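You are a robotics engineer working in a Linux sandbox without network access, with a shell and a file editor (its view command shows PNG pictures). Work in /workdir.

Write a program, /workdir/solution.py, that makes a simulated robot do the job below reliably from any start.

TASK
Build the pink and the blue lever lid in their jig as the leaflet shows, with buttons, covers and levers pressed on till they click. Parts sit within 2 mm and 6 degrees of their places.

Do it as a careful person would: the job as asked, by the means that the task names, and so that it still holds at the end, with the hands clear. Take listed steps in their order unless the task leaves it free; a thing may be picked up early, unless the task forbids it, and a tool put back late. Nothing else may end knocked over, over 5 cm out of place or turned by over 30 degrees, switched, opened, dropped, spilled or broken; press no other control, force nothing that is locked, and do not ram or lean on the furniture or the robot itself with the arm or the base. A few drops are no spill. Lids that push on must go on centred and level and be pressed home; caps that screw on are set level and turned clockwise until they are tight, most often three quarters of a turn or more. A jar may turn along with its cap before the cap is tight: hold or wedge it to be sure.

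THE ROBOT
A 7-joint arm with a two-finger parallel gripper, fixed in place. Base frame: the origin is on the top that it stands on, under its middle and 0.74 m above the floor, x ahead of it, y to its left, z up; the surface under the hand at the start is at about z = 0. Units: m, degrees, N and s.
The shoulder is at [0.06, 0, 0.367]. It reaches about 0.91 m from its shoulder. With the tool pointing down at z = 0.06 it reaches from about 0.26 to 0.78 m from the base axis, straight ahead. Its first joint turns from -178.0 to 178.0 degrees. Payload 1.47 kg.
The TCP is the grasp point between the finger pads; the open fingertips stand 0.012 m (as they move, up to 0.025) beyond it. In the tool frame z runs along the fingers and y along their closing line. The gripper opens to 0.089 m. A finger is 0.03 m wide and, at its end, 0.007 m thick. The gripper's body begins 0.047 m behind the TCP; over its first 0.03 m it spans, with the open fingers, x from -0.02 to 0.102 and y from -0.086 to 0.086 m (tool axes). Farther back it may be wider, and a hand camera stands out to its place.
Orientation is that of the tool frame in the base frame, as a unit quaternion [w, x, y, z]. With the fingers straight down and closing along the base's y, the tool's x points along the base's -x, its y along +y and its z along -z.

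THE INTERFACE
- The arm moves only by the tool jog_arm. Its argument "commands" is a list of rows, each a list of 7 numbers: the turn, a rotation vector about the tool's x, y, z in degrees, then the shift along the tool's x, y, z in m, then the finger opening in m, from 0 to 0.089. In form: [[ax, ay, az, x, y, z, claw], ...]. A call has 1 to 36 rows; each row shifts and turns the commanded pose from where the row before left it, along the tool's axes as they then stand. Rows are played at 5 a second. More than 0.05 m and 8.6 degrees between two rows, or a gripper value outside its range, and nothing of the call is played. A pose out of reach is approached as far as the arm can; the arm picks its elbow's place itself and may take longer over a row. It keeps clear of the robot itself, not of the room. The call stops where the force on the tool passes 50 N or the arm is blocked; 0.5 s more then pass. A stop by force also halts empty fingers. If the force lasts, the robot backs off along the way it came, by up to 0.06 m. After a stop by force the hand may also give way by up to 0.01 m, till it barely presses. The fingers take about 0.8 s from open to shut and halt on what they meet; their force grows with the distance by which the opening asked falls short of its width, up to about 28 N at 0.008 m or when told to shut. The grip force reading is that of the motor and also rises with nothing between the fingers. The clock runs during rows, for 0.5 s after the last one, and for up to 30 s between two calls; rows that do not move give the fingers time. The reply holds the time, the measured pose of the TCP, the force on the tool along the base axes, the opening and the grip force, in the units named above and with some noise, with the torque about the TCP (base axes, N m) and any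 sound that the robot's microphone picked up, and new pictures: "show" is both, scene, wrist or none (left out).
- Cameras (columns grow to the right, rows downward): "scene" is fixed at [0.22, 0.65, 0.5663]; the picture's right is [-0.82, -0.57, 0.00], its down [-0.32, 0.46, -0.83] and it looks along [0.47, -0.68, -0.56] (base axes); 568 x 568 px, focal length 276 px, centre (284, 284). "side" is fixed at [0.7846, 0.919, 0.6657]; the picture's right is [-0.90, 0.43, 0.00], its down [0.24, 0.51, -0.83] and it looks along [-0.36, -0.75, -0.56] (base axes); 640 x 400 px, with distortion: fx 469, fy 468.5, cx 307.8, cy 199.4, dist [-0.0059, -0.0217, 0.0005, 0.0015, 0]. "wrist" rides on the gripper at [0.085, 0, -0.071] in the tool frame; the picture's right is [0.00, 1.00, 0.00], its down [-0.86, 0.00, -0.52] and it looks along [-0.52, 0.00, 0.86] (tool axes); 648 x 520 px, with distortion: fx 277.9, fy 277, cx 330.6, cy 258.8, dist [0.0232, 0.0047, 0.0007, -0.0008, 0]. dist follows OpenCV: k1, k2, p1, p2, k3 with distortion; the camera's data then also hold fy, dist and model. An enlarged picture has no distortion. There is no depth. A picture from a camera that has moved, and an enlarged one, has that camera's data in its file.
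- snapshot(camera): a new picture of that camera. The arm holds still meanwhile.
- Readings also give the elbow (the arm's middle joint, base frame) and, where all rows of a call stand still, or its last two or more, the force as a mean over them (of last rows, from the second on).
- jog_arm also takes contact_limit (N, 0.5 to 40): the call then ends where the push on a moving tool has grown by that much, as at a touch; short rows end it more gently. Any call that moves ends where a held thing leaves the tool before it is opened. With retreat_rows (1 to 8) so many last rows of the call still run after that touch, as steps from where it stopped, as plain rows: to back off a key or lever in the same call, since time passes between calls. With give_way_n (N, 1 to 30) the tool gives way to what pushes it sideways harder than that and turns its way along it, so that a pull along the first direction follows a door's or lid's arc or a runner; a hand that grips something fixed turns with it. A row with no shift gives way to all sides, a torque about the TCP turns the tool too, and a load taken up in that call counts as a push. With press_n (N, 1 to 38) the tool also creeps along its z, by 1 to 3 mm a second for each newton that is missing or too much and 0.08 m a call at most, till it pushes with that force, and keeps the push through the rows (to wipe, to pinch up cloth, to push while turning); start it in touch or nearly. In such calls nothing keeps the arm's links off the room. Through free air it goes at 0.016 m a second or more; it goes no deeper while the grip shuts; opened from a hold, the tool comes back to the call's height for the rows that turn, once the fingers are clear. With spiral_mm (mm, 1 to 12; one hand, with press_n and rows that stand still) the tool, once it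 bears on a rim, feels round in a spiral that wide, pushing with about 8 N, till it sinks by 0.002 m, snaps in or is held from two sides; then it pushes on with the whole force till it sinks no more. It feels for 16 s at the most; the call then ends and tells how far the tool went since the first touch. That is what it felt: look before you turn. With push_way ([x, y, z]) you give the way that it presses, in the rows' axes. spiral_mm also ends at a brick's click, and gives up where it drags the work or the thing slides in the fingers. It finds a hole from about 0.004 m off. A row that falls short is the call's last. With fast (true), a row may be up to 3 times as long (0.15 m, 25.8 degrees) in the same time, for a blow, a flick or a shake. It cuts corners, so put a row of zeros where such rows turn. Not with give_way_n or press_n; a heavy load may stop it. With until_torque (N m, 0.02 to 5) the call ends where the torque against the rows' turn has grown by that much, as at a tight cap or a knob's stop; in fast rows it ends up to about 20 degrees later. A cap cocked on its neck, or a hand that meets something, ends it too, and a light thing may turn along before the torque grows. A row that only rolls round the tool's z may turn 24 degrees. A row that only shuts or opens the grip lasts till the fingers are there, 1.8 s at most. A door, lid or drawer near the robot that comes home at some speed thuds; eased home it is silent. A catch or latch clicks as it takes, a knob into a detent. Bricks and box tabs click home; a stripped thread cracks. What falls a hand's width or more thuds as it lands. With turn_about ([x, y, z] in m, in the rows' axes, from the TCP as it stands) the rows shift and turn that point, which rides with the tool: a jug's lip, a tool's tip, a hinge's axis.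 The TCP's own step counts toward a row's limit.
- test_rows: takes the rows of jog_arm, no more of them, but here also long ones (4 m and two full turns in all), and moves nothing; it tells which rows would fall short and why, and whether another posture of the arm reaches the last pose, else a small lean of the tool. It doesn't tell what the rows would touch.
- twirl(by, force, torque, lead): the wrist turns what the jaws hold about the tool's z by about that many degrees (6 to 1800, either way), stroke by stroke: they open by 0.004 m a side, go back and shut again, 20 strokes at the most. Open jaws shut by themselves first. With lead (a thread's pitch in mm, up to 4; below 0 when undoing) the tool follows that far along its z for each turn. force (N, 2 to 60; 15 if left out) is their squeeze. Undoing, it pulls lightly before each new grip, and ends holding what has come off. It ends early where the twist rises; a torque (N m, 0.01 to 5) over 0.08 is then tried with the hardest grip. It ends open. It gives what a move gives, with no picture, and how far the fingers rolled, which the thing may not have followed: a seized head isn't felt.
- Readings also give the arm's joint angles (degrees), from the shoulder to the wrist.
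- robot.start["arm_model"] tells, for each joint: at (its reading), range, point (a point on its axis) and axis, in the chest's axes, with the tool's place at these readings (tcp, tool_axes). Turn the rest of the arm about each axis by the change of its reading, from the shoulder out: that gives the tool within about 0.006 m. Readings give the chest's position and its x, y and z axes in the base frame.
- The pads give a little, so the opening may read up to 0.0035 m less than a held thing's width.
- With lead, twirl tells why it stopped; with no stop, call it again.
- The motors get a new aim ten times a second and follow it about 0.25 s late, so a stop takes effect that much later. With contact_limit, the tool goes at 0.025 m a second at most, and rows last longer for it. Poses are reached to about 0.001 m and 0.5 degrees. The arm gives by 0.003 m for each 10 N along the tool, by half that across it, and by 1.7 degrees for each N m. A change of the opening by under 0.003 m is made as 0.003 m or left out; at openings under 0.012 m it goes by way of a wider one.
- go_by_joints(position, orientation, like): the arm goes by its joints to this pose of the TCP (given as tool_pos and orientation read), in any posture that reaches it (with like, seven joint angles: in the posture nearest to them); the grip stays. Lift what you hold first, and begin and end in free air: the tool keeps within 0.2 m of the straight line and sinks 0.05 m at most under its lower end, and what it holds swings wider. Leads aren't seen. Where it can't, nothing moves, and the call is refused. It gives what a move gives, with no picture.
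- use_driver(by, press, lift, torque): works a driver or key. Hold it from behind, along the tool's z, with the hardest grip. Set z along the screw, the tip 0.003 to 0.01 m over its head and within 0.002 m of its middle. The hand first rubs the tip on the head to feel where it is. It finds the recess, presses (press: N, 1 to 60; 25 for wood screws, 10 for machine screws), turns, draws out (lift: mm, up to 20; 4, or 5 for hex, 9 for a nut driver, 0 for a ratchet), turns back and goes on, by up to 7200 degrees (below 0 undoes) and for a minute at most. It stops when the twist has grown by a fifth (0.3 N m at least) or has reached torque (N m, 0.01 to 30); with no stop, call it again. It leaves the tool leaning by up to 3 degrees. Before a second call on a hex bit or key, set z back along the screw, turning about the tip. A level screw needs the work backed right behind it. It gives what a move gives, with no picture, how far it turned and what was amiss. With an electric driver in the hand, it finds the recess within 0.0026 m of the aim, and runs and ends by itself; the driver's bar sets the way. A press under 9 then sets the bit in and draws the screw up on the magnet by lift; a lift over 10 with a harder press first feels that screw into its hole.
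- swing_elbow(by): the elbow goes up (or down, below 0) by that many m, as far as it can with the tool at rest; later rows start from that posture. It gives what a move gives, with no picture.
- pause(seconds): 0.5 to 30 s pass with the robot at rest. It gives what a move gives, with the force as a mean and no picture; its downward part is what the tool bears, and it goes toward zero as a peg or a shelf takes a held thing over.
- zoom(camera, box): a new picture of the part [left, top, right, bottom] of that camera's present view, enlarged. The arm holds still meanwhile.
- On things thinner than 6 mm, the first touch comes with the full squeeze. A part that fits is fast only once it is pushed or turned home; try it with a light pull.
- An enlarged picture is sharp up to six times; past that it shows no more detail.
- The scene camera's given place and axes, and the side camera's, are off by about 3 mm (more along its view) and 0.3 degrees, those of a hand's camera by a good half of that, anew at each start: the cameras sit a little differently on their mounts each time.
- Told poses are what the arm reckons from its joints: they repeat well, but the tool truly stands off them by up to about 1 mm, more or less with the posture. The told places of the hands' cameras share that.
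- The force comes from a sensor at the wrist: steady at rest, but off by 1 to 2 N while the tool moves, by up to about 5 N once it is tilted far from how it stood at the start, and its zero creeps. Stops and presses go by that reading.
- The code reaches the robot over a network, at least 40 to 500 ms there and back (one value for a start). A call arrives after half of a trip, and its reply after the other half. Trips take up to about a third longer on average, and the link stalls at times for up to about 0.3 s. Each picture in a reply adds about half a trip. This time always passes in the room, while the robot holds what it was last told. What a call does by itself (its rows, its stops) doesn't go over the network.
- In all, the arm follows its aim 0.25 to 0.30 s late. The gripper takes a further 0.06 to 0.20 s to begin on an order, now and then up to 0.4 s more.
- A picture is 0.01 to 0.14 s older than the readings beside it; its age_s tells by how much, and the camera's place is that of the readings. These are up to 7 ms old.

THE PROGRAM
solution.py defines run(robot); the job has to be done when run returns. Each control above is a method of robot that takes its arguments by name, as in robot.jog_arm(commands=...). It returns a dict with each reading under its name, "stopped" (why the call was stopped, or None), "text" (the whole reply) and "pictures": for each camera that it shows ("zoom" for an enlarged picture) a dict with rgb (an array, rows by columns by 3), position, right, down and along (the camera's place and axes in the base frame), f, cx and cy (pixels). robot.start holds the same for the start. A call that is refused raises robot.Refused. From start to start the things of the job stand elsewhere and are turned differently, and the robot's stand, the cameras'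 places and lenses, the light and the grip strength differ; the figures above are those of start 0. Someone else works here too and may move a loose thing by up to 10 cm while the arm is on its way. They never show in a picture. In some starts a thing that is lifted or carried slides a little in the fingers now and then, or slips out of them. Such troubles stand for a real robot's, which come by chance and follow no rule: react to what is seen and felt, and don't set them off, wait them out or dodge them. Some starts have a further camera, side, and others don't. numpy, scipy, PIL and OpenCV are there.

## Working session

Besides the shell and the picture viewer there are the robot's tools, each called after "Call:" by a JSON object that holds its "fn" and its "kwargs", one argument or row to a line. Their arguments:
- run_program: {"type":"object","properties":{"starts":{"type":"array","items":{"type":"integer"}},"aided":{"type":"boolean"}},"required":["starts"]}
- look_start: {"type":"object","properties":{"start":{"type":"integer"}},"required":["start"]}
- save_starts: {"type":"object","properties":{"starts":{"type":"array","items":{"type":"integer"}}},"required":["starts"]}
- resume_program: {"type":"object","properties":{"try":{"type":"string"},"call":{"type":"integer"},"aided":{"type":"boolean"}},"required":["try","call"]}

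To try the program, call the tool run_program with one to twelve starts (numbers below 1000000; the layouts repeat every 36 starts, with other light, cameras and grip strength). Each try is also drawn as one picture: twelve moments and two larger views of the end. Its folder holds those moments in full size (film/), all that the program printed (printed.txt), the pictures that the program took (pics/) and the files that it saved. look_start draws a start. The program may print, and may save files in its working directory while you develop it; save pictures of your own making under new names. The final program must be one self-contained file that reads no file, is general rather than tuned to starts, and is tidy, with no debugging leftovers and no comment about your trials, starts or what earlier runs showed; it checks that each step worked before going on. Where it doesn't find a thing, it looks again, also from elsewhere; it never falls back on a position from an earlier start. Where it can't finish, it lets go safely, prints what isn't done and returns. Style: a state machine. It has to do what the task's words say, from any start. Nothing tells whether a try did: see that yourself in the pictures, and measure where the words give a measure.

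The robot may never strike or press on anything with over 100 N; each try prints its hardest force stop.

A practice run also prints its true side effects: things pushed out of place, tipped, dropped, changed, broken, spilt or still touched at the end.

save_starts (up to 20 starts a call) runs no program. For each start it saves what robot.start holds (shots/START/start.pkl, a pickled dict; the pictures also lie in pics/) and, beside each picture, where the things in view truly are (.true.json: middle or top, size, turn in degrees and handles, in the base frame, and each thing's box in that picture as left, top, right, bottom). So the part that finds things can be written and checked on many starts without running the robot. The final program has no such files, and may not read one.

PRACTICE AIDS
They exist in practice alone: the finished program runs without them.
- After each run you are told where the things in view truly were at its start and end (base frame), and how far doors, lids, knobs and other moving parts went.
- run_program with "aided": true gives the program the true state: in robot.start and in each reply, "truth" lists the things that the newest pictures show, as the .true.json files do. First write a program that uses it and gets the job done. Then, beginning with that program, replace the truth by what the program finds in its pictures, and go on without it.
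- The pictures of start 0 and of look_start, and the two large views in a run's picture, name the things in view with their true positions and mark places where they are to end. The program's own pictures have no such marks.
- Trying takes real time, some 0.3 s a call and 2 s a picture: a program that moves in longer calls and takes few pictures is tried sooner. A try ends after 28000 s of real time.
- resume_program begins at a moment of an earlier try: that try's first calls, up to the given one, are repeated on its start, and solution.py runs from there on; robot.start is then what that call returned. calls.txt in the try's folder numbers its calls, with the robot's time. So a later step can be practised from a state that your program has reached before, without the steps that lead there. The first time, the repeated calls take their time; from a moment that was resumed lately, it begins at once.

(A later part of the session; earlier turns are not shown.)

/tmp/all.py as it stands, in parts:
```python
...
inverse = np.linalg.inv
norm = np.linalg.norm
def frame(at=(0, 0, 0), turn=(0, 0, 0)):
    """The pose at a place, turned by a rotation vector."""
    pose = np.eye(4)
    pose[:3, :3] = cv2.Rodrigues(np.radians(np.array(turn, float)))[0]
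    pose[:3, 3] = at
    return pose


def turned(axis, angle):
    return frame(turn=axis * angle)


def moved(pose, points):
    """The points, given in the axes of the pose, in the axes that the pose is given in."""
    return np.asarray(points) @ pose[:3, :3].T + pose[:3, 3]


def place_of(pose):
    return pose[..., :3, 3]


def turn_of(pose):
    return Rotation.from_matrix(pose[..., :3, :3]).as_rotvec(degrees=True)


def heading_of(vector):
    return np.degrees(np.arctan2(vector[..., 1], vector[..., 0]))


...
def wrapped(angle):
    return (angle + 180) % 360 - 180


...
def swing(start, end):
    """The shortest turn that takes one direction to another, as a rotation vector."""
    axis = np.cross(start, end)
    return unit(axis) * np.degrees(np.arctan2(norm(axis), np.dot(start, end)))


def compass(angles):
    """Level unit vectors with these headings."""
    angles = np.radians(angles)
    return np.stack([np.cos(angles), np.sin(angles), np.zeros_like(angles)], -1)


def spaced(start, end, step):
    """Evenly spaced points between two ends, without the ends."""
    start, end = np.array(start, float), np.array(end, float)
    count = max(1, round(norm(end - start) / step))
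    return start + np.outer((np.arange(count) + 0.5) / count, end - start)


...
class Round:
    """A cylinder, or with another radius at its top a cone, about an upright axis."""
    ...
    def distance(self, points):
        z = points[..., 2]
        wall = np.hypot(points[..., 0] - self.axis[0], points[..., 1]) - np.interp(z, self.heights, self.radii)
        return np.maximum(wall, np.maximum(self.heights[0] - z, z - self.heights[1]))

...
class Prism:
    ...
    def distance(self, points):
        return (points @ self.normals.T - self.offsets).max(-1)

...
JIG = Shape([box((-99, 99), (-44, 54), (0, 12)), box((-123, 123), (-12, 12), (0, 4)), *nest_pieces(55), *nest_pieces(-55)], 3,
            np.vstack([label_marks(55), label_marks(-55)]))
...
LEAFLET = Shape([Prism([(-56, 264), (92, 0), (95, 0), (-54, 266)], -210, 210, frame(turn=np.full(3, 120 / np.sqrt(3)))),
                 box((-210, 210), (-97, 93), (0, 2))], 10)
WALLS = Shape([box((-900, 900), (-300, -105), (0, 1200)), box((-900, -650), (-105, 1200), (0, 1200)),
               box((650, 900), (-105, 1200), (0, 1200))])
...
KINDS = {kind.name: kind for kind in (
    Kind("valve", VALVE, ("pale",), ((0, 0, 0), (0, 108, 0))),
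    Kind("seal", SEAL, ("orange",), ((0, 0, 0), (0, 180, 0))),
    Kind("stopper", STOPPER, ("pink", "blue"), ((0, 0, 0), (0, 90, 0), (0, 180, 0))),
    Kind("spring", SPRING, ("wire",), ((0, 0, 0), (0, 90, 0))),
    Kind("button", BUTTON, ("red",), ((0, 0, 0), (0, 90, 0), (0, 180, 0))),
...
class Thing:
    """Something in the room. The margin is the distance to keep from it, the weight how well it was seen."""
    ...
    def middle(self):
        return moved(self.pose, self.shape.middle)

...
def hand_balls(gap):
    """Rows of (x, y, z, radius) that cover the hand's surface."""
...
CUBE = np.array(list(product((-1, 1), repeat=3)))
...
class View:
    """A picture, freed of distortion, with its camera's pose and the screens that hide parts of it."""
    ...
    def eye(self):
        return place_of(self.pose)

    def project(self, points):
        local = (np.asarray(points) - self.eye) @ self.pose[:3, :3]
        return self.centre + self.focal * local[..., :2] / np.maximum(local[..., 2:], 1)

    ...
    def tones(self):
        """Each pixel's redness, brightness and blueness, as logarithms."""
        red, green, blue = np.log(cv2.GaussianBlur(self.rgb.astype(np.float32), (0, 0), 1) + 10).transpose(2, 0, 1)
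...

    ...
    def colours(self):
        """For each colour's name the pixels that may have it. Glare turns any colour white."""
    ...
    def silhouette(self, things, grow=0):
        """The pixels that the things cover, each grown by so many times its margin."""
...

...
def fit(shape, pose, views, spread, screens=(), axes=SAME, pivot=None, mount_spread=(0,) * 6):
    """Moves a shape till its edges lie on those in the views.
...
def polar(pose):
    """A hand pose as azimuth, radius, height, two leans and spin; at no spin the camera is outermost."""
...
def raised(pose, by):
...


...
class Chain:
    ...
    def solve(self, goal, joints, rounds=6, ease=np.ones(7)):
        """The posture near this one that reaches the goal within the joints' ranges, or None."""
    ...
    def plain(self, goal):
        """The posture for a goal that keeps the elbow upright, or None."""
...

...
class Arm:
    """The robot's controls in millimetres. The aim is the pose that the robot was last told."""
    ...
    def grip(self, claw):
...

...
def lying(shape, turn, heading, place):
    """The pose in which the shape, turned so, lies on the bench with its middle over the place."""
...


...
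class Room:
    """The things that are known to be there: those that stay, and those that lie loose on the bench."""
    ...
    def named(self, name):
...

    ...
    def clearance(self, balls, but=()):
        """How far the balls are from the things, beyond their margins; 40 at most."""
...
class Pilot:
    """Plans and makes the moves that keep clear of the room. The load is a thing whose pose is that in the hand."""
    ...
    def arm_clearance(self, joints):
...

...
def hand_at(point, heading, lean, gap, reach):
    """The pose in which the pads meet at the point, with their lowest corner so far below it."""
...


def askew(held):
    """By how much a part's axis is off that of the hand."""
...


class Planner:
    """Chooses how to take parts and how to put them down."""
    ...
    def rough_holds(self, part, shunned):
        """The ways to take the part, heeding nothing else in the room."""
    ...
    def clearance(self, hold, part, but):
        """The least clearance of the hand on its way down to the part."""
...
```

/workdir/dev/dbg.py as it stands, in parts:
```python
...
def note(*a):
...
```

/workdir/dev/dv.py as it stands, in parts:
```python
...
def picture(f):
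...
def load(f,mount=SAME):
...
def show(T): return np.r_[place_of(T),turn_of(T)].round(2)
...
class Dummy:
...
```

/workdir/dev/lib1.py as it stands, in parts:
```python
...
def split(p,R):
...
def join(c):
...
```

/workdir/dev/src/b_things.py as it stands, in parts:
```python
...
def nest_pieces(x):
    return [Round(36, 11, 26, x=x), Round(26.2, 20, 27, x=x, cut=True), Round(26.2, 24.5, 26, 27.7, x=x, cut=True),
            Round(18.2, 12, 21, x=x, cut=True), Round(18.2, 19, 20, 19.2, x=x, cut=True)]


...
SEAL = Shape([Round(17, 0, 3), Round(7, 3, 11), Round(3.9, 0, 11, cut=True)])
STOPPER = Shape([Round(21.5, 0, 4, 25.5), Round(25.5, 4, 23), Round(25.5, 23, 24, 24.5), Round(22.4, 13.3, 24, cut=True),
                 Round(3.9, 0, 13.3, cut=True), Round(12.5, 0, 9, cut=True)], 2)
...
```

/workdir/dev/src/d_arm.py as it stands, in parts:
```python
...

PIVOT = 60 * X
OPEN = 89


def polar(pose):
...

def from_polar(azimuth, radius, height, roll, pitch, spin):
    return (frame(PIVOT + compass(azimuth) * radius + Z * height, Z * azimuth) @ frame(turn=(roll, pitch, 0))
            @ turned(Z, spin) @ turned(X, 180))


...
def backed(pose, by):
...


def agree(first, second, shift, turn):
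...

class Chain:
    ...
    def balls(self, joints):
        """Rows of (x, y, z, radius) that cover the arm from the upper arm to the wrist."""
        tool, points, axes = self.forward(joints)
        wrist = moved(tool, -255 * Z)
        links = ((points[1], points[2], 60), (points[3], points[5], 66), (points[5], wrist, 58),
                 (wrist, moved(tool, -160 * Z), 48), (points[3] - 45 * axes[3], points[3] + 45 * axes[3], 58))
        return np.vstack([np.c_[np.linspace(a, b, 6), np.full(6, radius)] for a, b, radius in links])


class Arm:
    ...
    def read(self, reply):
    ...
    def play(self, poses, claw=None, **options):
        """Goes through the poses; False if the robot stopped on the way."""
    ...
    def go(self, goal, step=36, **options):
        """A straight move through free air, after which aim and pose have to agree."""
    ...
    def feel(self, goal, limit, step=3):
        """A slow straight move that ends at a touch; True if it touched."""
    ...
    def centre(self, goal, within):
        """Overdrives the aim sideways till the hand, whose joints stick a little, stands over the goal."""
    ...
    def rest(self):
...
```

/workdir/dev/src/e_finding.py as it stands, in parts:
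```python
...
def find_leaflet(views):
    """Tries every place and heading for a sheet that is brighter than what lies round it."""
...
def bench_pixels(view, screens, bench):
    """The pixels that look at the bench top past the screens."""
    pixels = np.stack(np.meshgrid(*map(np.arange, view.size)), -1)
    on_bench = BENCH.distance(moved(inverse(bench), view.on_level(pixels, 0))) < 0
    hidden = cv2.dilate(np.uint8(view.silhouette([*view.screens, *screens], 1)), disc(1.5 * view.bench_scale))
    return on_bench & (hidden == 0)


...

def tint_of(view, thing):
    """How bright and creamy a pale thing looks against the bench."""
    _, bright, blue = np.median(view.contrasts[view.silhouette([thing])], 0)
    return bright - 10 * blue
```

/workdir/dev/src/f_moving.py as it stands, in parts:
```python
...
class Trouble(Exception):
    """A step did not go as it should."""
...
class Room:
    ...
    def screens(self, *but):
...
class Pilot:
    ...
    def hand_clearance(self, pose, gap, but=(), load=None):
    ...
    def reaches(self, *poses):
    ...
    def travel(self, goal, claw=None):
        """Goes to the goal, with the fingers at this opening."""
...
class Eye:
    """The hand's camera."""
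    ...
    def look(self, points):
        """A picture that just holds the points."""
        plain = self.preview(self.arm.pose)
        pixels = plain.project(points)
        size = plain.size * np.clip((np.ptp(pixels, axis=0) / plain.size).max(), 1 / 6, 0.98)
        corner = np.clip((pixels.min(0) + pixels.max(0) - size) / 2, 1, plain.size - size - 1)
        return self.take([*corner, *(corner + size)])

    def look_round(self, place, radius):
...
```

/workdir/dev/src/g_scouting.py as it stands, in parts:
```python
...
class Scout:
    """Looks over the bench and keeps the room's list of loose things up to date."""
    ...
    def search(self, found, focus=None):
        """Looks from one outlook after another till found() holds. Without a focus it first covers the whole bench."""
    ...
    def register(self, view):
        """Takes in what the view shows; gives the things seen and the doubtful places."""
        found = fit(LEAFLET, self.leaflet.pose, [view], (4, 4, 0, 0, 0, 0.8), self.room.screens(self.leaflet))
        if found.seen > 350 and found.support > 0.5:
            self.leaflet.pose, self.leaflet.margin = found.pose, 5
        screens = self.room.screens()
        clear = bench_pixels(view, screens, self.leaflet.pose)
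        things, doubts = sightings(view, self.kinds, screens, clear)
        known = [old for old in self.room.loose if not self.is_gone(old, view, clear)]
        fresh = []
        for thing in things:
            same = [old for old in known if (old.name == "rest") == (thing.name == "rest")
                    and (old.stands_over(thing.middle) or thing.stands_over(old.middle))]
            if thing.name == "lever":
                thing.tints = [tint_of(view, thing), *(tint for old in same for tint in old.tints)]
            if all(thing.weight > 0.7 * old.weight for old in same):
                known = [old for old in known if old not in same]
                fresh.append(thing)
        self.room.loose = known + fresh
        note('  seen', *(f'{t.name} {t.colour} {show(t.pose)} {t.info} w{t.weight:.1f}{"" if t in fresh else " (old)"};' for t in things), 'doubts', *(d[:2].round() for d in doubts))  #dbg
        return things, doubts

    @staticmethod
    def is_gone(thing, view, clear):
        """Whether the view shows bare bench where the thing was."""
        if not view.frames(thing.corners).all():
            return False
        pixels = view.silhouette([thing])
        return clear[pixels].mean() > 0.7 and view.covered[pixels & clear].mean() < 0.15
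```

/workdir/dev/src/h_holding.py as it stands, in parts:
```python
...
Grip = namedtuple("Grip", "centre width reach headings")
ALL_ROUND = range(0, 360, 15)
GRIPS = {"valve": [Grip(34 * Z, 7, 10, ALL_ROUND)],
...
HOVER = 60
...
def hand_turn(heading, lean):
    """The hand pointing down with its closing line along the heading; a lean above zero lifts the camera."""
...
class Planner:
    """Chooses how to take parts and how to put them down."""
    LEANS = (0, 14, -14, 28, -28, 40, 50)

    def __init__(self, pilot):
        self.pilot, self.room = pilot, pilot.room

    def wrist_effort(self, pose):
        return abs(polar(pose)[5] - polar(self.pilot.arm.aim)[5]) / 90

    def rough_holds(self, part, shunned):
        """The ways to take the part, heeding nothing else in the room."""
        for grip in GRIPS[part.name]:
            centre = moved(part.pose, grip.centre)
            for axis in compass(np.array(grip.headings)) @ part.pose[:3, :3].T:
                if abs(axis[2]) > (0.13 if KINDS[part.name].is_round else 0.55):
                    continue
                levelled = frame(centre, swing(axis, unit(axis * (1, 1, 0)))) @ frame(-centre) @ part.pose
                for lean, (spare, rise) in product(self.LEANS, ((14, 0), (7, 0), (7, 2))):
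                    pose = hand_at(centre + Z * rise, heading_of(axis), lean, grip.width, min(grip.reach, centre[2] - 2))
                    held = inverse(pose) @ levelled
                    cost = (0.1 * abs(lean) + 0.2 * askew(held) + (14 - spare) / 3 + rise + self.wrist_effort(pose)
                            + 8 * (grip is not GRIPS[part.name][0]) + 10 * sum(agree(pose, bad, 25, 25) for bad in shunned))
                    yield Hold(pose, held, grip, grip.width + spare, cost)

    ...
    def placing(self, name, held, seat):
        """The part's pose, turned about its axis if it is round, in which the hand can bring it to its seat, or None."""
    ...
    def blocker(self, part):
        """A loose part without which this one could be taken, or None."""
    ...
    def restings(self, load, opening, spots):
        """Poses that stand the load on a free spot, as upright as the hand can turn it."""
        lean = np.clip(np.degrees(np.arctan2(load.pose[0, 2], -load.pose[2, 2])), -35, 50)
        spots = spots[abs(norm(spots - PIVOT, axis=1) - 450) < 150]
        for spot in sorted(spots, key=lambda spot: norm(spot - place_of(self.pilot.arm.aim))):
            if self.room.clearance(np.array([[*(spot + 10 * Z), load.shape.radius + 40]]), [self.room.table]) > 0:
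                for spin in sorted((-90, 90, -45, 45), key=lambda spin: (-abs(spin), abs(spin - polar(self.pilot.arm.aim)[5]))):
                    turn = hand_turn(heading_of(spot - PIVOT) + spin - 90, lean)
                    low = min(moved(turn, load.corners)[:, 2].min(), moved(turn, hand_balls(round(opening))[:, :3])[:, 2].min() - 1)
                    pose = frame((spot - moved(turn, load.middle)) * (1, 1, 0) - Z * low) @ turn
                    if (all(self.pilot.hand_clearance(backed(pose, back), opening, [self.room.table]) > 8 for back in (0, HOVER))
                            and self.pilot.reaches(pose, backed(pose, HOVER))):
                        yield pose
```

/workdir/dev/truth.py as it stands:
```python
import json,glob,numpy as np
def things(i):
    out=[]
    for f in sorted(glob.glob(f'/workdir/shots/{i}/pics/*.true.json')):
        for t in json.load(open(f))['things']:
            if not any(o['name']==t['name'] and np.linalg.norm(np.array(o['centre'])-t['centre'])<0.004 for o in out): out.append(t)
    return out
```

```bash
cd /workdir/dev; cat > t11.py <<'E'
from dv import *
from truth import things
LL=pickle.load(open('leaflets.pkl','rb')); J=pickle.load(open('jigs.pkl','rb'))
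def sols(c,goal):
    az,r,*_,spin=polar(goal); out=[]
    for j5,j6 in ((0,r/12),(70,30),(-70,30),(0,-25),(70,-25),(-70,-25)):
        j=c.solve(goal,np.array([az,r/10-15,0,200-r/5,j5,j6,wrapped(-spin+j5)]),30,np.array([1,1,.3,1,1,1,1]))
        if j is not None: out.append(j)
    return out
for i,name,at in ((3,'button',(845,64)),(13,'lever',(717,320)),(6,'button',(734,110)),(0,'cover',(762,223))):
    arm=Arm(Dummy(i)); room=Room(); pilot=Pilot(arm,room); pl=Planner(pilot); pl.LEANS=(0,10,-10,20,-20,30,-30,40,50,57)
    L=LL[i]; L=getattr(L,'pose',L)
    room.fixed+=[Thing('leaflet',LEAFLET,L,0),Thing('walls',WALLS,L,10)]
    for t in things(i):
        n=t['name'].split()[-1]
        if n in KINDS:
            room.loose.append(Thing(n,KINDS[n].shape,lying(KINDS[n].shape,KINDS[n].lies[0],t['yaw'],np.array(t['centre'])*1000)))
    p=min(room.named(name),key=lambda t:norm(t.middle[:2]-at))
    print(i,name,'in leaflet frame',moved(inverse(L),p.middle).round())
    n=0
    for h in sorted(pl.rough_holds(p,[]),key=lambda h:h.cost):
        if h.opening-h.grip.width>8: continue
        c=pl.clearance(h,p,[])
        if c<=0: continue
        js=sols(arm.chain,h.pose)
        if js and n<9:
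            n+=1; j=min(js,key=lambda j:abs(j[2])+abs(j[4])/3)
            print('   ',polar(h.pose).round(),'lean %.0f'%askew(h.held),'w',h.grip.width,'clear %.1f'%c,len(js),j.round(),round(pilot.arm_clearance(j)),arm.chain.plain(h.pose))
E
python3 t11.py 2>&1 | sed 's/array//g' | cut -c1-200
```

```text
3 button in leaflet frame [263.  28.   6.]
    [  5. 782.  30. -39. -31. -52.] lean 50 w 14 clear 3.1 4 [ 14.  87.  -1.  38. -64.  48. 103.] 40 [ 16.74  86.59  -8.26  38.45 -55.42  45.22 102.25]
    [  5. 782.  32. -39. -31. -52.] lean 50 w 14 clear 4.1 4 [ 14.  86.  -1.  38. -64.  48. 104.] 40 [ 16.77  86.09  -8.25  39.05 -55.52  45.15 102.35]
    [  5. 781.  29. -45. -35. -52.] lean 57 w 14 clear 7.8 4 [ 16.  88.  -1.  38. -73.  50. 112.] 40 [ 18.69  87.84  -9.63  38.9  -63.94  47.28 110.93]
    [  5. 781.  31. -45. -35. -52.] lean 57 w 14 clear 8.6 4 [ 16.  87.  -1.  39. -73.  50. 112.] 40 [ 18.77  87.05  -9.63  39.99 -64.2   47.11 111.27]
13 lever in leaflet frame [293.  74.   4.]
    [ 27. 705.  27.   0.  -0. 162.] lean 5 w 17.8 clear 3.8 3 [  27.   75.   -0.   46.   -0.   58. -162.] 40 [  26.63   75.49   -0.     46.43   -0.     58.04 -162.36]
    [ 27. 709.  30.  -3. -10. 162.] lean 5 w 17.8 clear 1.1 4 [  28.   66.   -1.   67.   -4.   38. -158.] 40 [  27.56   66.31   -0.58   66.56   -4.27   37.68 -158.47]
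    [ 27. 705.  27.  -0.   0. -18.] lean 5 w 17.8 clear 3.8 4 [27. 76. -0. 46. -0. 58. 18.] 40 [26.63 75.54 -0.   46.32 -0.02 58.17 17.65]
    [ 27. 705.  29.   0.  -0. 162.] lean 5 w 17.8 clear 3.8 3 [  27.   75.   -0.   47.   -0.   58. -162.] 40 [  26.63   75.18   -0.     46.67   -0.     58.11 -162.36]
    [ 27. 709.  30.  -3. -10. -18.] lean 5 w 17.8 clear 1.1 6 [28. 66. -1. 67. -4. 38. 22.] 40 [27.55 66.33 -0.58 66.51 -4.28 37.78 21.54]
    [ 27. 709.  32.  -3. -10. 162.] lean 5 w 17.8 clear 1.1 4 [  28.   66.   -1.   67.   -4.   38. -158.] 40 [  27.56   66.03   -0.57   66.72   -4.26   37.79 -158.48]
    [ 27. 705.  29.  -0.   0. -18.] lean 5 w 17.8 clear 3.8 4 [27. 75. -0. 47. -0. 58. 18.] 40 [26.63 75.23 -0.   46.56 -0.02 58.24 17.65]
    [ 27. 708.  31.  -6. -19. 162.] lean 15 w 17.8 clear 1.7 4 [  29.   62.   -2.   80.  -13.   20. -150.] 40 [  28.95   61.62   -2.41   79.88  -12.73   19.99 -149.58]
    [ 27. 709.  32.  -3. -10. -18.] lean 5 w 17.8 clear 1.1 6 [28. 66. -1. 67. -4. 38. 22.] 40 [27.55 66.05 -0.58 66.67 -4.27 37.89 21.53]
6 button in leaflet frame [235.  66.   6.]
    [  9. 681.  32.  -7.   7.  46.] lean 10 w 14 clear 0.1 5 [ 12.  78.  -1.  40.  -7.  69. -41.] 24 [ 11.6   77.99  -0.7   39.93  -6.65  69.5  -40.86]
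    [  9. 682.  31. -19.   5.  76.] lean 20 w 14 clear 1.0 4 [ 16.  78.  -2.  42. -18.  68. -62.] 40 [ 15.76  77.53  -1.99  42.43 -18.15  68.21 -61.79]
    [  9. 683.  31. -20.  -0.  91.] lean 20 w 14 clear 1.3 5 [ 14.  70.   1.  57. -25.  57. -71.] 40 [ 16.08  70.18  -2.46  57.21 -21.34  56.41 -72.31]
    [  9. 682.  33. -19.   5.  76.] lean 20 w 14 clear 1.0 4 [ 16.  77.  -2.  43. -18.  68. -62.] 40 [ 15.77  77.2   -1.98  42.7  -18.16  68.26 -61.81]
    [  9. 683.  33. -20.  -0.  91.] lean 20 w 14 clear 1.3 5 [ 14.  70.   1.  57. -25.  57. -71.] 40 [ 16.08  69.9   -2.45  57.39 -21.33  56.5  -72.35]
    [  9. 683.  32. -30.  -0.  91.] lean 30 w 14 clear 2.4 4 [ 18.  74.   0.  51. -34.  64. -64.] 40 [ 19.75  74.2   -3.47  51.28 -29.89  62.89 -65.51]
    [  9. 683.  32. -29.  -8. 106.] lean 30 w 14 clear 2.1 5 [ 17.  66.   0.  67. -41.  50. -70.] 40 [ 19.82  66.29  -4.58  67.49 -35.42  48.24 -72.43]
    [ 10. 683.  31. -40.  -0. -90.] lean 40 w 14 clear 3.3 3 [ 22.  81.  -0.  41. -41.  73. 119.] 40 [ 23.18  81.11  -4.35  41.16 -36.76  71.61 118.46]
    [ 10. 682.  31. -39. -11. -75.] lean 40 w 14 clear 2.9 5 [ 20.  69.  -1.  65. -51.  55. 119.] 40 [ 23.59  68.52  -5.78  65.92 -45.22  52.82 117.03]
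0 cover in leaflet frame [285.  47.  13.]
    [ 18. 737.  38. -33. -23. -55.] lean 40 w 60 clear 0.4 4 [ 25.  71.  -1.  62. -57.  42. 105.] 40 [ 29.08  70.84  -7.27  62.58 -49.61  39.12 102.27]
    [ 18. 735.  35. -41. -29. -55.] lean 50 w 60 clear 7.0 4 [ 28.  72.  -1.  63. -71.  46. 118.] 40 [ 32.58  72.43  -9.32  63.16 -62.71  42.13 116.14]
    [ 18. 735.  37. -41. -29. -55.] lean 50 w 60 clear 8.0 4 [ 28.  72.  -1.  63. -71.  46. 118.] 40 [ 32.58  72.11  -9.29  63.43 -62.72  42.16 116.07]
    [ 18. 734.  34. -47. -33. -55.] lean 57 w 60 clear 8.5 4 [ 30.  74.  -2.  62. -79.  50. 125.] 26 [ 34.83  74.28 -10.2   62.57 -70.32  46.11 124.05]
    [ 18. 734.  36. -47. -33. -55.] lean 57 w 60 clear 8.9 4 [ 30.  74.  -2.  62. -79.  50. 125.] 28 [ 34.83  73.94 -10.18  62.86 -70.34  46.13 123.99]
```

```bash
cd /workdir/dev; python3 - <<'E'
from dv import *
J=pickle.load(open('jigs.pkl','rb'))
arm=Arm(Dummy(0)); room=Room(); pilot=Pilot(arm,room); pl=Planner(pilot)
room.fixed+=[Thing('jig',JIG,J[0],.8)]
seat=J[0]@frame((55,0,16.3))
for lean in (0,14,-14):
    h=hand_at(7.5*Z,0,lean,14,3); P=seat@h
    b=hand_balls(21); pts=moved(inverse(J[0])@raised(P,1),b[:,:3]); d=JIG.distance(pts)-b[:,3]; k=d.argmin()
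    print(lean,show(h),d.min(),b[k],pts[k]-(55,0,0))
E
```

```text
0 [ -0.     0.    29.42 127.28 127.28   0.  ] 0.5515427998373283 [-15.    17.5   20.27   0.  ] [ 17.5  -15.    26.45]
14 [  -0.      2.88   32.31 -119.84 -119.84  -14.71] 0.6207693444667548 [  5.   -17.5   24.94   0.  ] [-17.5   13.77  26.62]
-14 [ -0.    -2.88  32.31 119.84 119.84 -14.71] 0.6207693444667548 [ -5.   -17.5   24.94   0.  ] [-17.5  -13.77  26.62]
```

```bash
cd /workdir/dev; cat > ed.py <<'E'
def sub(f,a,b,n=1):
    f='/workdir/dev/src/'+f
    s=open(f).read(); assert s.count(a)>=1,(f,a); open(f,'w').write(s.replace(a,b) if n==0 else s.replace(a,b,n))
E
python3 - <<'E'
from ed import sub
sub('b_things.py','Round(26.2, 20, 27, x=x, cut=True)','Round(26.2, 20, 60, x=x, cut=True)')
sub('b_things.py','Round(18.2, 12, 21, x=x, cut=True)','Round(18.2, 12, 60, x=x, cut=True)')
sub('b_things.py','Round(22.4, 13.3, 24, cut=True)','Round(22.4, 13.3, 60, cut=True)')
sub('e_finding.py','view.silhouette([*view.screens, *screens], 1)','view.silhouette([*view.screens, *screens], 1.5)')
sub('g_scouting.py','found.pose, 5','found.pose, 2')
sub('g_scouting.py','found.seen > 350 and','found.seen * view.bench_scale > 500 and')
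sub('h_holding.py','ALL_ROUND = range(0, 360, 15)','ALL_ROUND = range(0, 360, 10)')
sub('h_holding.py','LEANS = (0, 14, -14, 28, -28, 40, 50)','LEANS = (0, 14, -14, 28, -28, 40, 50, 56)')
sub('h_holding.py','''    def wrist_effort(self, pose):
        return abs(polar(pose)[5] - polar(self.pilot.arm.aim)[5]) / 90
''','''    def wrist_effort(self, pose):
        return abs(spin_of(pose) - spin_of(self.pilot.arm.aim)) / 90
''')
sub('h_holding.py','''                    held = inverse(pose) @ levelled
''','''                    if norm(moved(pose, WRIST) - SHOULDER) > 722:
                        continue
                    held = inverse(pose) @ levelled
''')
sub('h_holding.py','abs(spin - polar(self.pilot.arm.aim)[5])','abs(spin - spin_of(self.pilot.arm.aim))')
sub('d_arm.py','''PIVOT = 60 * X
''','''PIVOT = 60 * X
SHOULDER = PIVOT + 367 * Z
WRIST = -247 * Z  # in the tool's axes
''')
sub('d_arm.py','wrist = moved(tool, -255 * Z)','wrist = moved(tool, WRIST)')
sub('d_arm.py','''def from_polar(''','''def spin_of(pose):
    """The spin of a hand whose closing line is level."""
    return wrapped(heading_of(pose[:3, 1]) + 90 - heading_of(place_of(pose) - PIVOT))


def from_polar(''')
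E
cat > src/i_job.py <<'E'
# --------------------------------------------------------------------- job

# The heights are those of the part's origin over the bench: where it sits in the end, where it is looked at in the
# hand, where it is still free, the most that counts as in, and the lowest that the hand takes it. The part is lined up
# with its base. A part that clicks is pressed at a point of its top.
Stage = namedtuple("Stage", "part base seat hover free inside lowest force pressed_at")
STAGES = (Stage("valve", "jig", 12, 42, 30, 15.5, 9, 6, None),
          Stage("seal", "valve", 16.3, 72, 62, 22, 14, 6, None),
          Stage("stopper", "jig", 20, 72, 62, 23, 17, 6, None),
          Stage("spring", "stopper", 33.3, 72, 62, 45, 39, 4, None),
          Stage("button", "stopper", 50, 72, 62, 54.5, 47, 5, (0, 0, 11)),
          Stage("cover", "stopper", 38.5, 72, 52, 42, 36, 6, (0, 0, 26.8)),
          Stage("lever", "cover", 61.2, 82, 73.5, 63.8, 59, 2, (29, 0, 3.6)))
NESTS = {"pink": 55, "blue": -55}
LEVER_SHIFT = -20.1


class Job:
    """The state machine. Each state does its share and gives the next state, or raises a Trouble."""
    PATIENCE = 7

    def __init__(self, robot):
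        self.robot = robot
        self.arm, self.room = Arm(robot), Room()
        self.pilot, self.eye = Pilot(self.arm, self.room), Eye(robot, self.arm)
        self.planner = Planner(self.pilot)
        self.steps = list(product(STAGES, NESTS))
        self.built = {colour: {} for colour in NESTS}
        self.scout = self.jig = self.part = self.hold = self.last_place = None
        self.direct = False
        self.troubles, self.shunned, self.clicks_before = 0, [], 0

    def run(self):
        state = self.find_bench
        while state:
            note('STATE', state.__name__, *((self.stage.part, self.colour) if self.steps else ()), '%.0f s' % (_tm.time() - _T0))  #dbg
            try:
                state = state()
            except (Trouble, self.robot.Refused) as trouble:
                print(f"{self.step_name}: {trouble}")
                note('TROUBLE', trouble)  #dbg
                self.troubles += 1
                state = self.recover if self.troubles < self.PATIENCE else self.give_up

    # What the present step is about

    @property
    def stage(self):
        return self.steps[0][0]

    @property
    def colour(self):
        return self.steps[0][1]

    @property
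    def step_name(self):
        return f"{self.stage.part} of the {self.colour} lid" if self.steps else "last look"

    @property
    def base(self):
        return self.built[self.colour].get(self.stage.base, self.jig)

    def seat(self):
        """Where the part belongs. The nest's x is the way of the cover's pointer, away from the labels."""
        nest = self.jig.pose @ frame(X * NESTS[self.colour], Z * -90)
        place = place_of(nest if self.base is self.jig else self.base.pose) * (1, 1, 0) + Z * self.stage.seat
        if self.stage.part == "lever":
            return frame(place, Z * heading_of(self.base.pose[:3, 0])) @ frame(X * LEVER_SHIFT)
        return frame(place, Z * heading_of(nest[:3, 0]))

    def all_found(self):
        def label(name, colour):
            return name, colour if colour in KINDS[name].colours else KINDS[name].colours[0]
        needed = Counter(label(stage.part, colour) for stage, colour in self.steps)
        return not needed - Counter((thing.name, thing.colour) for thing in self.room.loose)

    def is_holding(self):
        return self.pilot.load is not None and -3.8 < self.arm.gap - self.hold.grip.width < 2

    # Getting to know the room

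    def find_bench(self):
        found = find_leaflet([View(picture) for picture in self.robot.start["pictures"].values()])
        note('leaflet', show(found.pose), found.support)  #dbg
        leaflet = Thing("leaflet", LEAFLET, found.pose, 8)
        self.room.fixed += [leaflet, Thing("walls", WALLS, found.pose, 10)]
        self.scout = Scout(self.pilot, self.eye, leaflet)
        return self.find_jig

    def find_jig(self):
        """Finds the jig, and from looks at it from several sides also how the camera sits on the hand."""
        self.room.loose = []
        self.scout.search(lambda: self.room.loose, self.scout.spots.mean(0))
        jig = max(self.room.loose, key=lambda thing: thing.weight)
        views, side = [], np.sign(spin_of(self.arm.aim)) or 1
        for spin in (side * 110, 0, side * -110):
            turn = hand_turn(heading_of(jig.middle - PIVOT) + spin - 90, 0)
            self.pilot.travel(frame(jig.middle + 170 * Z) @ turn @ frame(-20 * X), OPEN)
            views.append(self.eye.look(jig.corners + 8 * CUBE[:, None]))
        pose = max((jig.pose, jig.pose @ frame(10 * Y, 180 * Z)), key=lambda pose: label_contrast(pose, views))
        mounts = [view.pose for view in views]
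        found = fit(JIG, pose, views, (4, 4, 0, 0, 0, 2), mount_spread=(2, 2, 3, 0.25, 0.25, 0.25))
        note('jig', show(found.pose), found.support, label_contrast(found.pose, views), show(inverse(mounts[0]) @ views[0].pose))  #dbg
        if found.support < 0.3 or label_contrast(found.pose, views) < 0.1:
            raise Trouble("that is not the jig")
        self.eye.mount = self.eye.mount @ inverse(mounts[0]) @ views[0].pose
        self.jig = Thing("jig", JIG, found.pose, 0.8)
        self.room.fixed.append(self.jig)
        self.room.loose, self.scout.kinds = [], list(KINDS.values())
        return self.choose

    # Taking a part

    def choose(self):
        """Picks the part for this step, or else what is in its way."""
        if not self.all_found():
            self.scout.search(self.all_found, self.last_place)
        parts = self.room.named(self.stage.part)
        if self.stage.part == "lever":
            parts = [(min if self.colour == "pink" else max)(parts, key=lambda lever: np.mean(lever.tints))]
        elif len(KINDS[self.stage.part].colours) > 1:
            parts = [part for part in parts if part.colour == self.colour]
        parts.sort(key=lambda part: norm(part.middle - self.jig.middle))
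        for self.part in parts:
            if self.plan():
                return self.approach
        for part in parts:
            self.part = self.planner.blocker(part)
            if self.part and self.plan():
                return self.approach
        self.last_place = parts[0].middle
        self.room.loose.remove(parts[0])
        raise Trouble("the hand cannot get at it")

    def plan(self):
        wanted = self.part.name == self.stage.part and self.part.colour in (self.colour, *{"pale", "orange", "wire", "red"})
        self.hold, self.direct = self.planner.plan(self.part, self.seat() if wanted else None, self.shunned)
        if self.hold:  #dbg
            note('plan', self.part.name, show(self.part.pose), polar(self.hold.pose), 'open', self.hold.opening, 'cost %.1f' % self.hold.cost, self.direct)  #dbg
        return self.hold is not None

    def approach(self):
        """Hovers over the part and looks at it, till the hand stands right for what it sees."""
        for _ in range(5):
            self.pilot.travel(backed(self.hold.pose, HOVER), self.hold.opening)
            self.last_place = self.part.middle
            self.part = self.scout.examine(self.part)
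            if self.part is None:
                self.shunned.append(self.hold.pose)
                raise Trouble("it is no longer where it was")
            if not self.plan():
                return self.choose
            if agree(self.arm.aim, backed(self.hold.pose, HOVER), 14, 16):
                return self.grasp
        raise Trouble("it looks different from each side")

    def grasp(self):
        arm, hold, part = self.arm, self.hold, self.part
        self.pilot.travel(backed(hold.pose, HOVER), hold.opening)
        if arm.feel(hold.pose, 5, 6) and norm(place_of(arm.pose - hold.pose)) > 1.5:
            self.shunned.append(hold.pose)
            arm.go(backed(arm.aim, HOVER))
            raise Trouble("the fingers met something on their way down")
        arm.grip(0)
        held = inverse(arm.pose) @ hold.pose @ hold.held
        self.pilot.load = Thing(part.name, part.shape, frame(Y * (hold.held - held)[1, 3]) @ held, colour=part.colour,
                                tints=part.tints)
        note('grasped', arm.gap, show(inverse(hold.pose) @ arm.pose))  #dbg
        if not self.is_holding():
            self.pilot.load = None
            self.shunned.append(hold.pose)
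            arm.grip(hold.opening)
            arm.go(backed(arm.aim, HOVER))
            raise Trouble("the fingers did not close on it")
        self.room.loose.remove(part)
        if not arm.go(backed(hold.pose, HOVER)):
            raise Trouble(f"the arm {arm.stopped}")
        return self.carry if self.direct else self.set_down

    def set_down(self):
        """Stands the held part on a free spot of the bench, from where it can be taken in a better way."""
        arm, load, opening = self.arm, self.pilot.load, self.hold.grip.width + 12
        pose = next(self.planner.restings(load, opening, self.scout.spots), None)
        if pose is None:
            raise Trouble("there is no room to set it down")
        self.pilot.travel(backed(pose, 40))
        arm.feel(backed(pose, -2), 3, 6)
        if not self.is_holding():
            raise Trouble("it slipped out of the fingers")
        arm.grip(opening)
        load.pose, self.pilot.load = arm.pose @ load.pose, None
        self.last_place = load.middle
        self.room.loose.append(load)
        arm.go(backed(arm.aim, HOVER))
        self.scout.examine(load)
        return self.choose

    # Building it in

    def carry(self):
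        load = self.pilot.load
        seat = self.planner.placing(load.name, load.pose, raised(self.seat(), max(0, self.stage.lowest - self.stage.seat)))
        if seat is None:
            return self.set_down
        self.pilot.travel(raised(seat, self.stage.hover - seat[2, 3]) @ inverse(load.pose))
        return self.insert

    def line_up(self):
        """Measures the held part and its base in one picture. Gives the hand's pose that seats the part."""
        arm, load, base = self.arm, self.pilot.load, self.base
        held = Thing(load.name, load.shape, arm.pose @ load.pose)
        nest = place_of(self.seat()) * (1, 1, 0) + 33 * compass(np.arange(0, 360, 30))
        view = self.eye.look(np.vstack([held.corners, nest + 20 * Z, nest + Z * self.stage.seat]))
        if not self.is_holding():
            raise Trouble("it slipped out of the fingers")
        flat = not KINDS[load.name].is_round
        pivot = self.hold.grip.centre
        found = fit(load.shape, held.pose, [view], (1, 0.4, 1, 0.5, 2, 0.7 * flat), axes=arm.pose, pivot=pivot)
        wide = fit(load.shape, held.pose, [view], (3, 0.4, 4, 0.5, 8, 0.7 * flat), axes=arm.pose, pivot=pivot)
        note('held', *(f'{(moved(inverse(arm.pose) @ f.pose, pivot) - moved(load.pose, pivot)).round(1)} {turn_of(inverse(arm.pose) @ f.pose @ inverse(load.pose))} {f.support:.2f};' for f in (found, wide)))  #dbg
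        found = wide if wide.support > found.support + 0.06 else found
        held.pose, load.pose = found.pose, inverse(arm.pose) @ found.pose
        turn = 1.5 * (base.name == "cover")
        seen = fit(base.shape, base.pose, [view], (0.8, 0.8, 0, 0, 0, turn), [held, *self.room.screens(base)])
        note('base', base.name, (place_of(seen.pose) - place_of(base.pose)).round(1), turn_of(inverse(base.pose) @ seen.pose), '%.2f' % seen.support)  #dbg
        if seen.support > 0.25:
            base.pose = seen.pose
        seat = self.seat()
        if not flat:
            seat = frame(place_of(seat), swing(held.pose[:3, 2], Z)) @ frame(turn=turn_of(held.pose))
        return seat @ inverse(load.pose)

    def insert(self):
        """Lowers the part by feel; where it stalls on a rim, it is tried a little to the side."""
        arm, stage = self.arm, self.stage
        if stage.part == "lever":
            shifts = [(0, y, 0) for y in (0, 0, 0.6, -0.6, 1.1, -1.1)] + [(-1, y, 0) for y in (0, 0.6, -0.6, 1.2, -1.2)]
        else:
            shifts = [0 * X, 0 * X, *compass(np.arange(0, 720, 144)), *2 * compass(np.arange(0, 1080, 135))]
        self.clicks_before = arm.clicks
        for number, shift in enumerate(shifts):
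            if number < 2 or stage.part == "lever":
                seated = self.line_up()
            goal = frame(self.seat()[:3, :3] @ shift) @ seated
            start = raised(goal, stage.free - stage.seat)
            if not arm.go(start):
                raise Trouble(f"the arm {arm.stopped}")
            arm.centre(start, 0.3 if stage.part == "lever" else 0.5)
            arm.feel(raised(arm.aim, stage.lowest - stage.free), stage.force)
            height = (arm.pose @ self.pilot.load.pose)[2, 3]
            note('insert', number, 'height %.1f' % height, 'off', show(inverse(self.seat()) @ arm.pose @ self.pilot.load.pose)[:3])  #dbg
            if not self.is_holding():
                raise Trouble("it slipped out of the fingers")
            if height < stage.inside:
                return self.release
            arm.go(raised(start, 2))
        raise Trouble("it does not go in")

    def release(self):
        """Lets go, and sees whether the part sits in its place."""
        arm, load, stage = self.arm, self.pilot.load, self.stage
        arm.grip(self.hold.grip.width + 7)
        self.pilot.load = None
        arm.go(raised(arm.aim, 50))
        seat = self.seat()
        self.part = Thing(load.name, load.shape, seat, 0.8, load.colour)
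        self.last_place = self.part.middle
        view = self.eye.look(self.part.corners + 12 * CUBE[:, None])
        flat = not KINDS[load.name].is_round
        tip = 4 if load.name == "lever" else 0.5
        found = fit(load.shape, seat, [view], (1, 1, 0.5, 0.5, tip, 2 * flat), self.room.screens(), axes=seat)
        note('seated', show(inverse(seat) @ found.pose), '%.2f %d' % found[1:])  #dbg
        if found.support < 0.15:
            raise Trouble("it is not in its place")
        self.part.pose = frame(place_of(found.pose) * (1, 1, 0) + Z * stage.seat, Z * heading_of(found.pose[:3, 0]))
        self.built[self.colour][load.name] = self.part
        self.room.fixed.append(self.part)
        return self.press if stage.pressed_at and arm.clicks == self.clicks_before else self.next_step

    def press(self):
        """Presses with the shut fingers, harder and harder, till the part clicks."""
        arm, part = self.arm, self.part
        headings = ALL_ROUND if KINDS[part.name].is_round else heading_of(part.pose[:3, 0]) + np.array([0, 180])
        poses = [hand_at(moved(part.pose, self.stage.pressed_at), heading, 0, 0, 0) for heading in headings]
        touch = min((pose for pose in poses if abs(spin_of(pose)) < 150), key=self.planner.wrist_effort)
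        self.pilot.travel(raised(touch, 20), 0)
        arm.centre(touch, 0.8)
        idle = arm.force[2]
        arm.feel(raised(arm.aim, -26), 3)
        for _ in range(16):
            if arm.clicks > self.clicks_before or arm.force[2] - idle > 45 or not arm.play([raised(arm.aim, -1.3)]):
                break
        note('pressed', arm.clicks - self.clicks_before, 'force %.1f' % (arm.force[2] - idle), show(inverse(touch) @ arm.pose)[:3])  #dbg
        arm.go(raised(touch, 35))
        if arm.clicks == self.clicks_before:
            raise Trouble("it did not click")
        return self.next_step

    def next_step(self):
        self.steps.pop(0)
        self.troubles, self.shunned = 0, []
        return self.choose if self.steps else self.finish

    # Ending, and getting out of trouble

    def finish(self):
        self.pilot.travel(raised(self.arm.aim, 100), OPEN)
        self.eye.look(self.jig.corners + 40 * Z)  #dbg
        print("Both lids are built.")

    def recover(self):
        """Finds out how things stand and goes on from there."""
        arm = self.arm
        arm.rest()
        if self.jig is None:
            return self.find_jig
        if not self.steps:
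            return self.finish
        if self.stage.part in self.built[self.colour]:
            return self.press
        if self.is_holding():
            return self.set_down
        if self.pilot.load:
            self.pilot.load, self.last_place = None, place_of(arm.pose)
        return self.choose

    def give_up(self):
        print("Not done:", ", ".join(f"{stage.part} of the {colour} lid" for stage, colour in self.steps))


def run(robot):
    Job(robot).run()
E
python3 - <<'E'
from ed import sub
sub('e_finding.py','def tint_of(','''def label_contrast(jig, views):
    """By how much the label at the jig's +x is redder than the other one."""
    lines = [moved(jig, spaced((x - 23, 46, 12), (x + 23, 46, 12), 2)) for x in (55, -55)]
    pink, blue = (np.median([cv2.remap(view.tones[..., 0], np.float32([view.project(line)]), None, cv2.INTER_LINEAR)
                             for view in views]) for line in lines)
    return pink - blue


def tint_of(''')
sub('f_moving.py','pixels = plain.project(points)','pixels = plain.project(points.reshape(-1, 3))')
sub('g_scouting.py','''    @staticmethod
    def is_gone''','''    def examine(self, part):
        """The part as a close look from here shows it, or None."""
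        self.room.loose.remove(part)
        view = self.eye.look_round(part.middle, part.shape.radius + 38)
        things = [thing for thing in self.register(view)[0] if thing in self.room.loose
                  and (thing.name, thing.colour) == (part.name, part.colour)]
        found = min(things, key=lambda thing: norm(thing.middle - part.middle), default=None)
        if found and found.name == "lever":
            self.look_again(found, view)
        return found

    def look_again(self, part, view):
        """Settles a part's height and tilt with a second view from the side."""
        start = self.pilot.arm.aim
        poses = [backed(start, back) @ frame(Y * side) for back in (10, 40) for side in (70, -70, 45, -45)]
        pose = next((pose for pose in poses if self.pilot.hand_clearance(pose, self.pilot.arm.gap) > 10
                     and self.pilot.reaches(pose)), None)
        if pose is None:
            return
        self.pilot.travel(pose)
        views = [view, self.eye.look_round(part.middle, part.shape.radius + 25)]
        ray = view.eye - part.middle
        fits = [fit(part.shape, frame(ray / ray[2] * (height - part.middle[2])) @ part.pose, views, (3, 3, 3, 6, 8, 3),
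                    self.room.screens(), axes=turned(Z, heading_of(part.pose[:3, 0]))) for height in (5, 11, 18)]
        note('  stereo', *(f'{show(f.pose)} {f.support:.2f};' for f in fits))  #dbg
        part.pose = max(fits, key=lambda found: found.support).pose
        self.pilot.travel(start)

    @staticmethod
    def is_gone''')
E
python3 t10.py 0 3 6 10 13 | cut -c1-300; python3 build.py; python3 -c "
import sys; sys.path.insert(0,'/workdir'); import solution"
```

```text
0 | 4.4s | spring [729. 387.] ASIDE lean28 sp14 c8.4 1.1s | cover [762. 223.] ASIDE lean56 sp7 c28.0 0.3s
3 | 2.7s | spring [279.  43.] direct lean14 sp14 c5.0 0.8s | button [845.  64.   6.] NONE blocker None
6 | 3.0s | seal [239. -59.] direct lean14 sp14 c5.5 0.8s | button [734. 110.   6.] NONE blocker None
10 | 3.4s | seal [426. 246.] direct lean14 sp14 c5.3 0.4s | spring [162.  12.] ASIDE lean28 sp7 c18.5 1.2s | cover [732. 321.] direct lean14 sp14 c5.2 0.1s | lever [226. -70.] ASIDE lean33 sp14 c11.3 0.4s
13 | 5.3s | seal [665. 521.] ASIDE lean28 sp14 c8.7 0.7s | seal [177.  25.] ASIDE lean28 sp14 c10.9 2.2s | lever [717. 320.   4.] NONE blocker None | cover [262.   1.] direct lean14 sp14 c5.7 0.8s
```

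Call:
{"fn": "run_program", "kwargs": {
  "starts": [0,2]
}}

```text
start 0: the program ran to its end; ended at 2057 s after 1079 calls; force stops 0; side effects: none; picture: runs/017_start0/film.png
truly, at the start (base frame, m): lid valve middle [0.65, 0.378, 0.023], turned -139.0 degrees; valve seal middle [0.38, 0.101, 0.006], turned 64.0 degrees; lid stopper middle [0.519, 0.257, 0.012], turned 29.0 degrees; valve spring middle [0.729, 0.387, 0.008], turned 50.0 degrees; lid valve middle [0.511, 0.139, 0.023], turned -179.0 degrees; valve seal middle [0.432, 0.152, 0.006], turned -2.0 degrees; lid stopper middle [0.333, -0.265, 0.012], turned -71.0 degrees; valve spring middle [0.289, 0.047, 0.008], turned -4.0 degrees; valve button middle [0.484, 0.306, 0.006], turned 60.0 degrees; lid cover middle [0.762, 0.223, 0.014], turned -172.0 degrees; lid lever middle [0.555, 0.38, 0.005], turned -49.0 degrees; valve button middle [0.439, 0.02, 0.006], turned -149.0 degrees; lid cover middle [0.323, -0.031, 0.014], turned 142.0 degrees; lid lever middle [0.466, 0.062, 0.005], turned -44.0 degrees; leaflet middle [0.593, -0.013, 0.133], turned -135.0 degrees
truly, at the end (base frame, m): lid valve middle [0.333, 0.17, 0.035], turned -142.0 degrees; valve seal middle [0.333, 0.169, 0.022], turned 77.0 degrees; lid stopper middle [0.41, 0.247, 0.032], turned 34.0 degrees; valve spring middle [0.729, 0.387, 0.008], turned 50.0 degrees; lid valve middle [0.41, 0.247, 0.035], turned -165.0 degrees; valve seal middle [0.409, 0.247, 0.022], turned 11.0 degrees; lid stopper middle [0.333, 0.17, 0.032], turned 4.0 degrees; valve spring middle [0.421, 0.256, 0.041], turned 50.0 degrees; valve button middle [0.484, 0.306, 0.006], turned 60.0 degrees; lid cover middle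 [0.762, 0.223, 0.014], turned -172.0 degrees; lid lever middle [0.555, 0.38, 0.005], turned -49.0 degrees; valve button middle [0.439, 0.02, 0.006], turned -149.0 degrees; lid cover middle [0.323, -0.031, 0.014], turned 142.0 degrees; lid lever middle [0.466, 0.062, 0.005], turned -44.0 degrees
spring of the pink lid: it is no longer where it was
spring of the pink lid: it is not in its place
spring of the pink lid: not everything could be found
spring of the pink lid: not everything could be found
spring of the pink lid: not everything could be found
spring of the pink lid: not everything could be found
spring of the pink lid: not everything could be found
Not done: spring of the pink lid, spring of the blue lid, button of the pink lid, button of the blue lid, cover of the pink lid, cover of the blue lid, lever of the pink lid, lever of the blue lid

start 2: the program ran to its end; ended at 704 s after 468 calls; force stops 0; side effects: none; picture: runs/017_start2/film.png
truly, at the start (base frame, m): lid valve middle [0.69, 0.204, 0.023], turned 62.0 degrees; valve seal middle [0.377, 0.192, 0.006], turned -124.0 degrees; lid stopper middle [0.597, 0.29, 0.012], turned -170.0 degrees; valve spring middle [0.567, -0.03, 0.008], turned -35.0 degrees; lid valve middle [0.441, -0.087, 0.023], turned 110.0 degrees; valve seal middle [0.506, -0.038, 0.006], turned -163.0 degrees; lid stopper middle [0.388, -0.184, 0.012], turned 161.0 degrees; valve spring middle [0.363, -0.115, 0.008], turned 15.0 degrees; valve button middle [0.609, 0.073, 0.006], turned -57.0 degrees; lid cover middle [0.756, 0.005, 0.014], turned -109.0 degrees; lid lever middle [0.472, 0.129, 0.005], turned 69.0 degrees; valve button middle [0.295, -0.383, 0.006], turned -139.0 degrees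; lid cover middle [0.306, -0.267, 0.014], turned 143.0 degrees; lid lever middle [0.261, -0.318, 0.018], turned -45.0 degrees; leaflet middle [0.593, -0.225, 0.133], turned -135.0 degrees
truly, at the end (base frame, m): lid valve middle [0.332, -0.043, 0.035], turned 38.0 degrees; valve seal middle [0.332, -0.043, 0.022], turned -169.0 degrees; lid stopper middle [0.41, 0.036, 0.032], turned 166.0 degrees; valve spring middle [0.333, -0.043, 0.041], turned -18.0 degrees; lid valve middle [0.41, 0.035, 0.035], turned 139.0 degrees; valve seal middle [0.41, 0.036, 0.022], turned -156.0 degrees; lid stopper middle [0.332, -0.043, 0.032], turned -173.0 degrees; valve spring middle [0.41, 0.036, 0.041], turned 44.0 degrees; valve button middle [0.41, 0.035, 0.056], turned -62.0 degrees; lid cover middle [0.411, 0.034, 0.052], turned -45.0 degrees; lid lever middle [0.396, 0.05, 0.063], turned -45.0 degrees; valve button middle [0.332, -0.043, 0.056], turned -93.0 degrees; lid cover middle [0.334, -0.044, 0.052], turned -45.0 degrees; lid lever middle [0.261, -0.318, 0.018], turned -45.0 degrees
valve of the pink lid: the fingers did not close on it
valve of the pink lid: it is no longer where it was
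seal of the pink lid: the arm stopped in row 1: the held thing left the tool; the commanded pose is now the measured one
spring of the pink lid: it is no longer where it was
spring of the blue lid: it is no longer where it was
spring of the blue lid: it is no longer where it was
lever of the blue lid: the hand cannot get at it
lever of the blue lid: the hand cannot get at it
lever of the blue lid: the hand cannot get at it
lever of the blue lid: the hand cannot get at it
lever of the blue lid: the hand cannot get at it
lever of the blue lid: the hand cannot get at it
lever of the blue lid: the hand cannot get at it
Not done: lever of the blue lid
```

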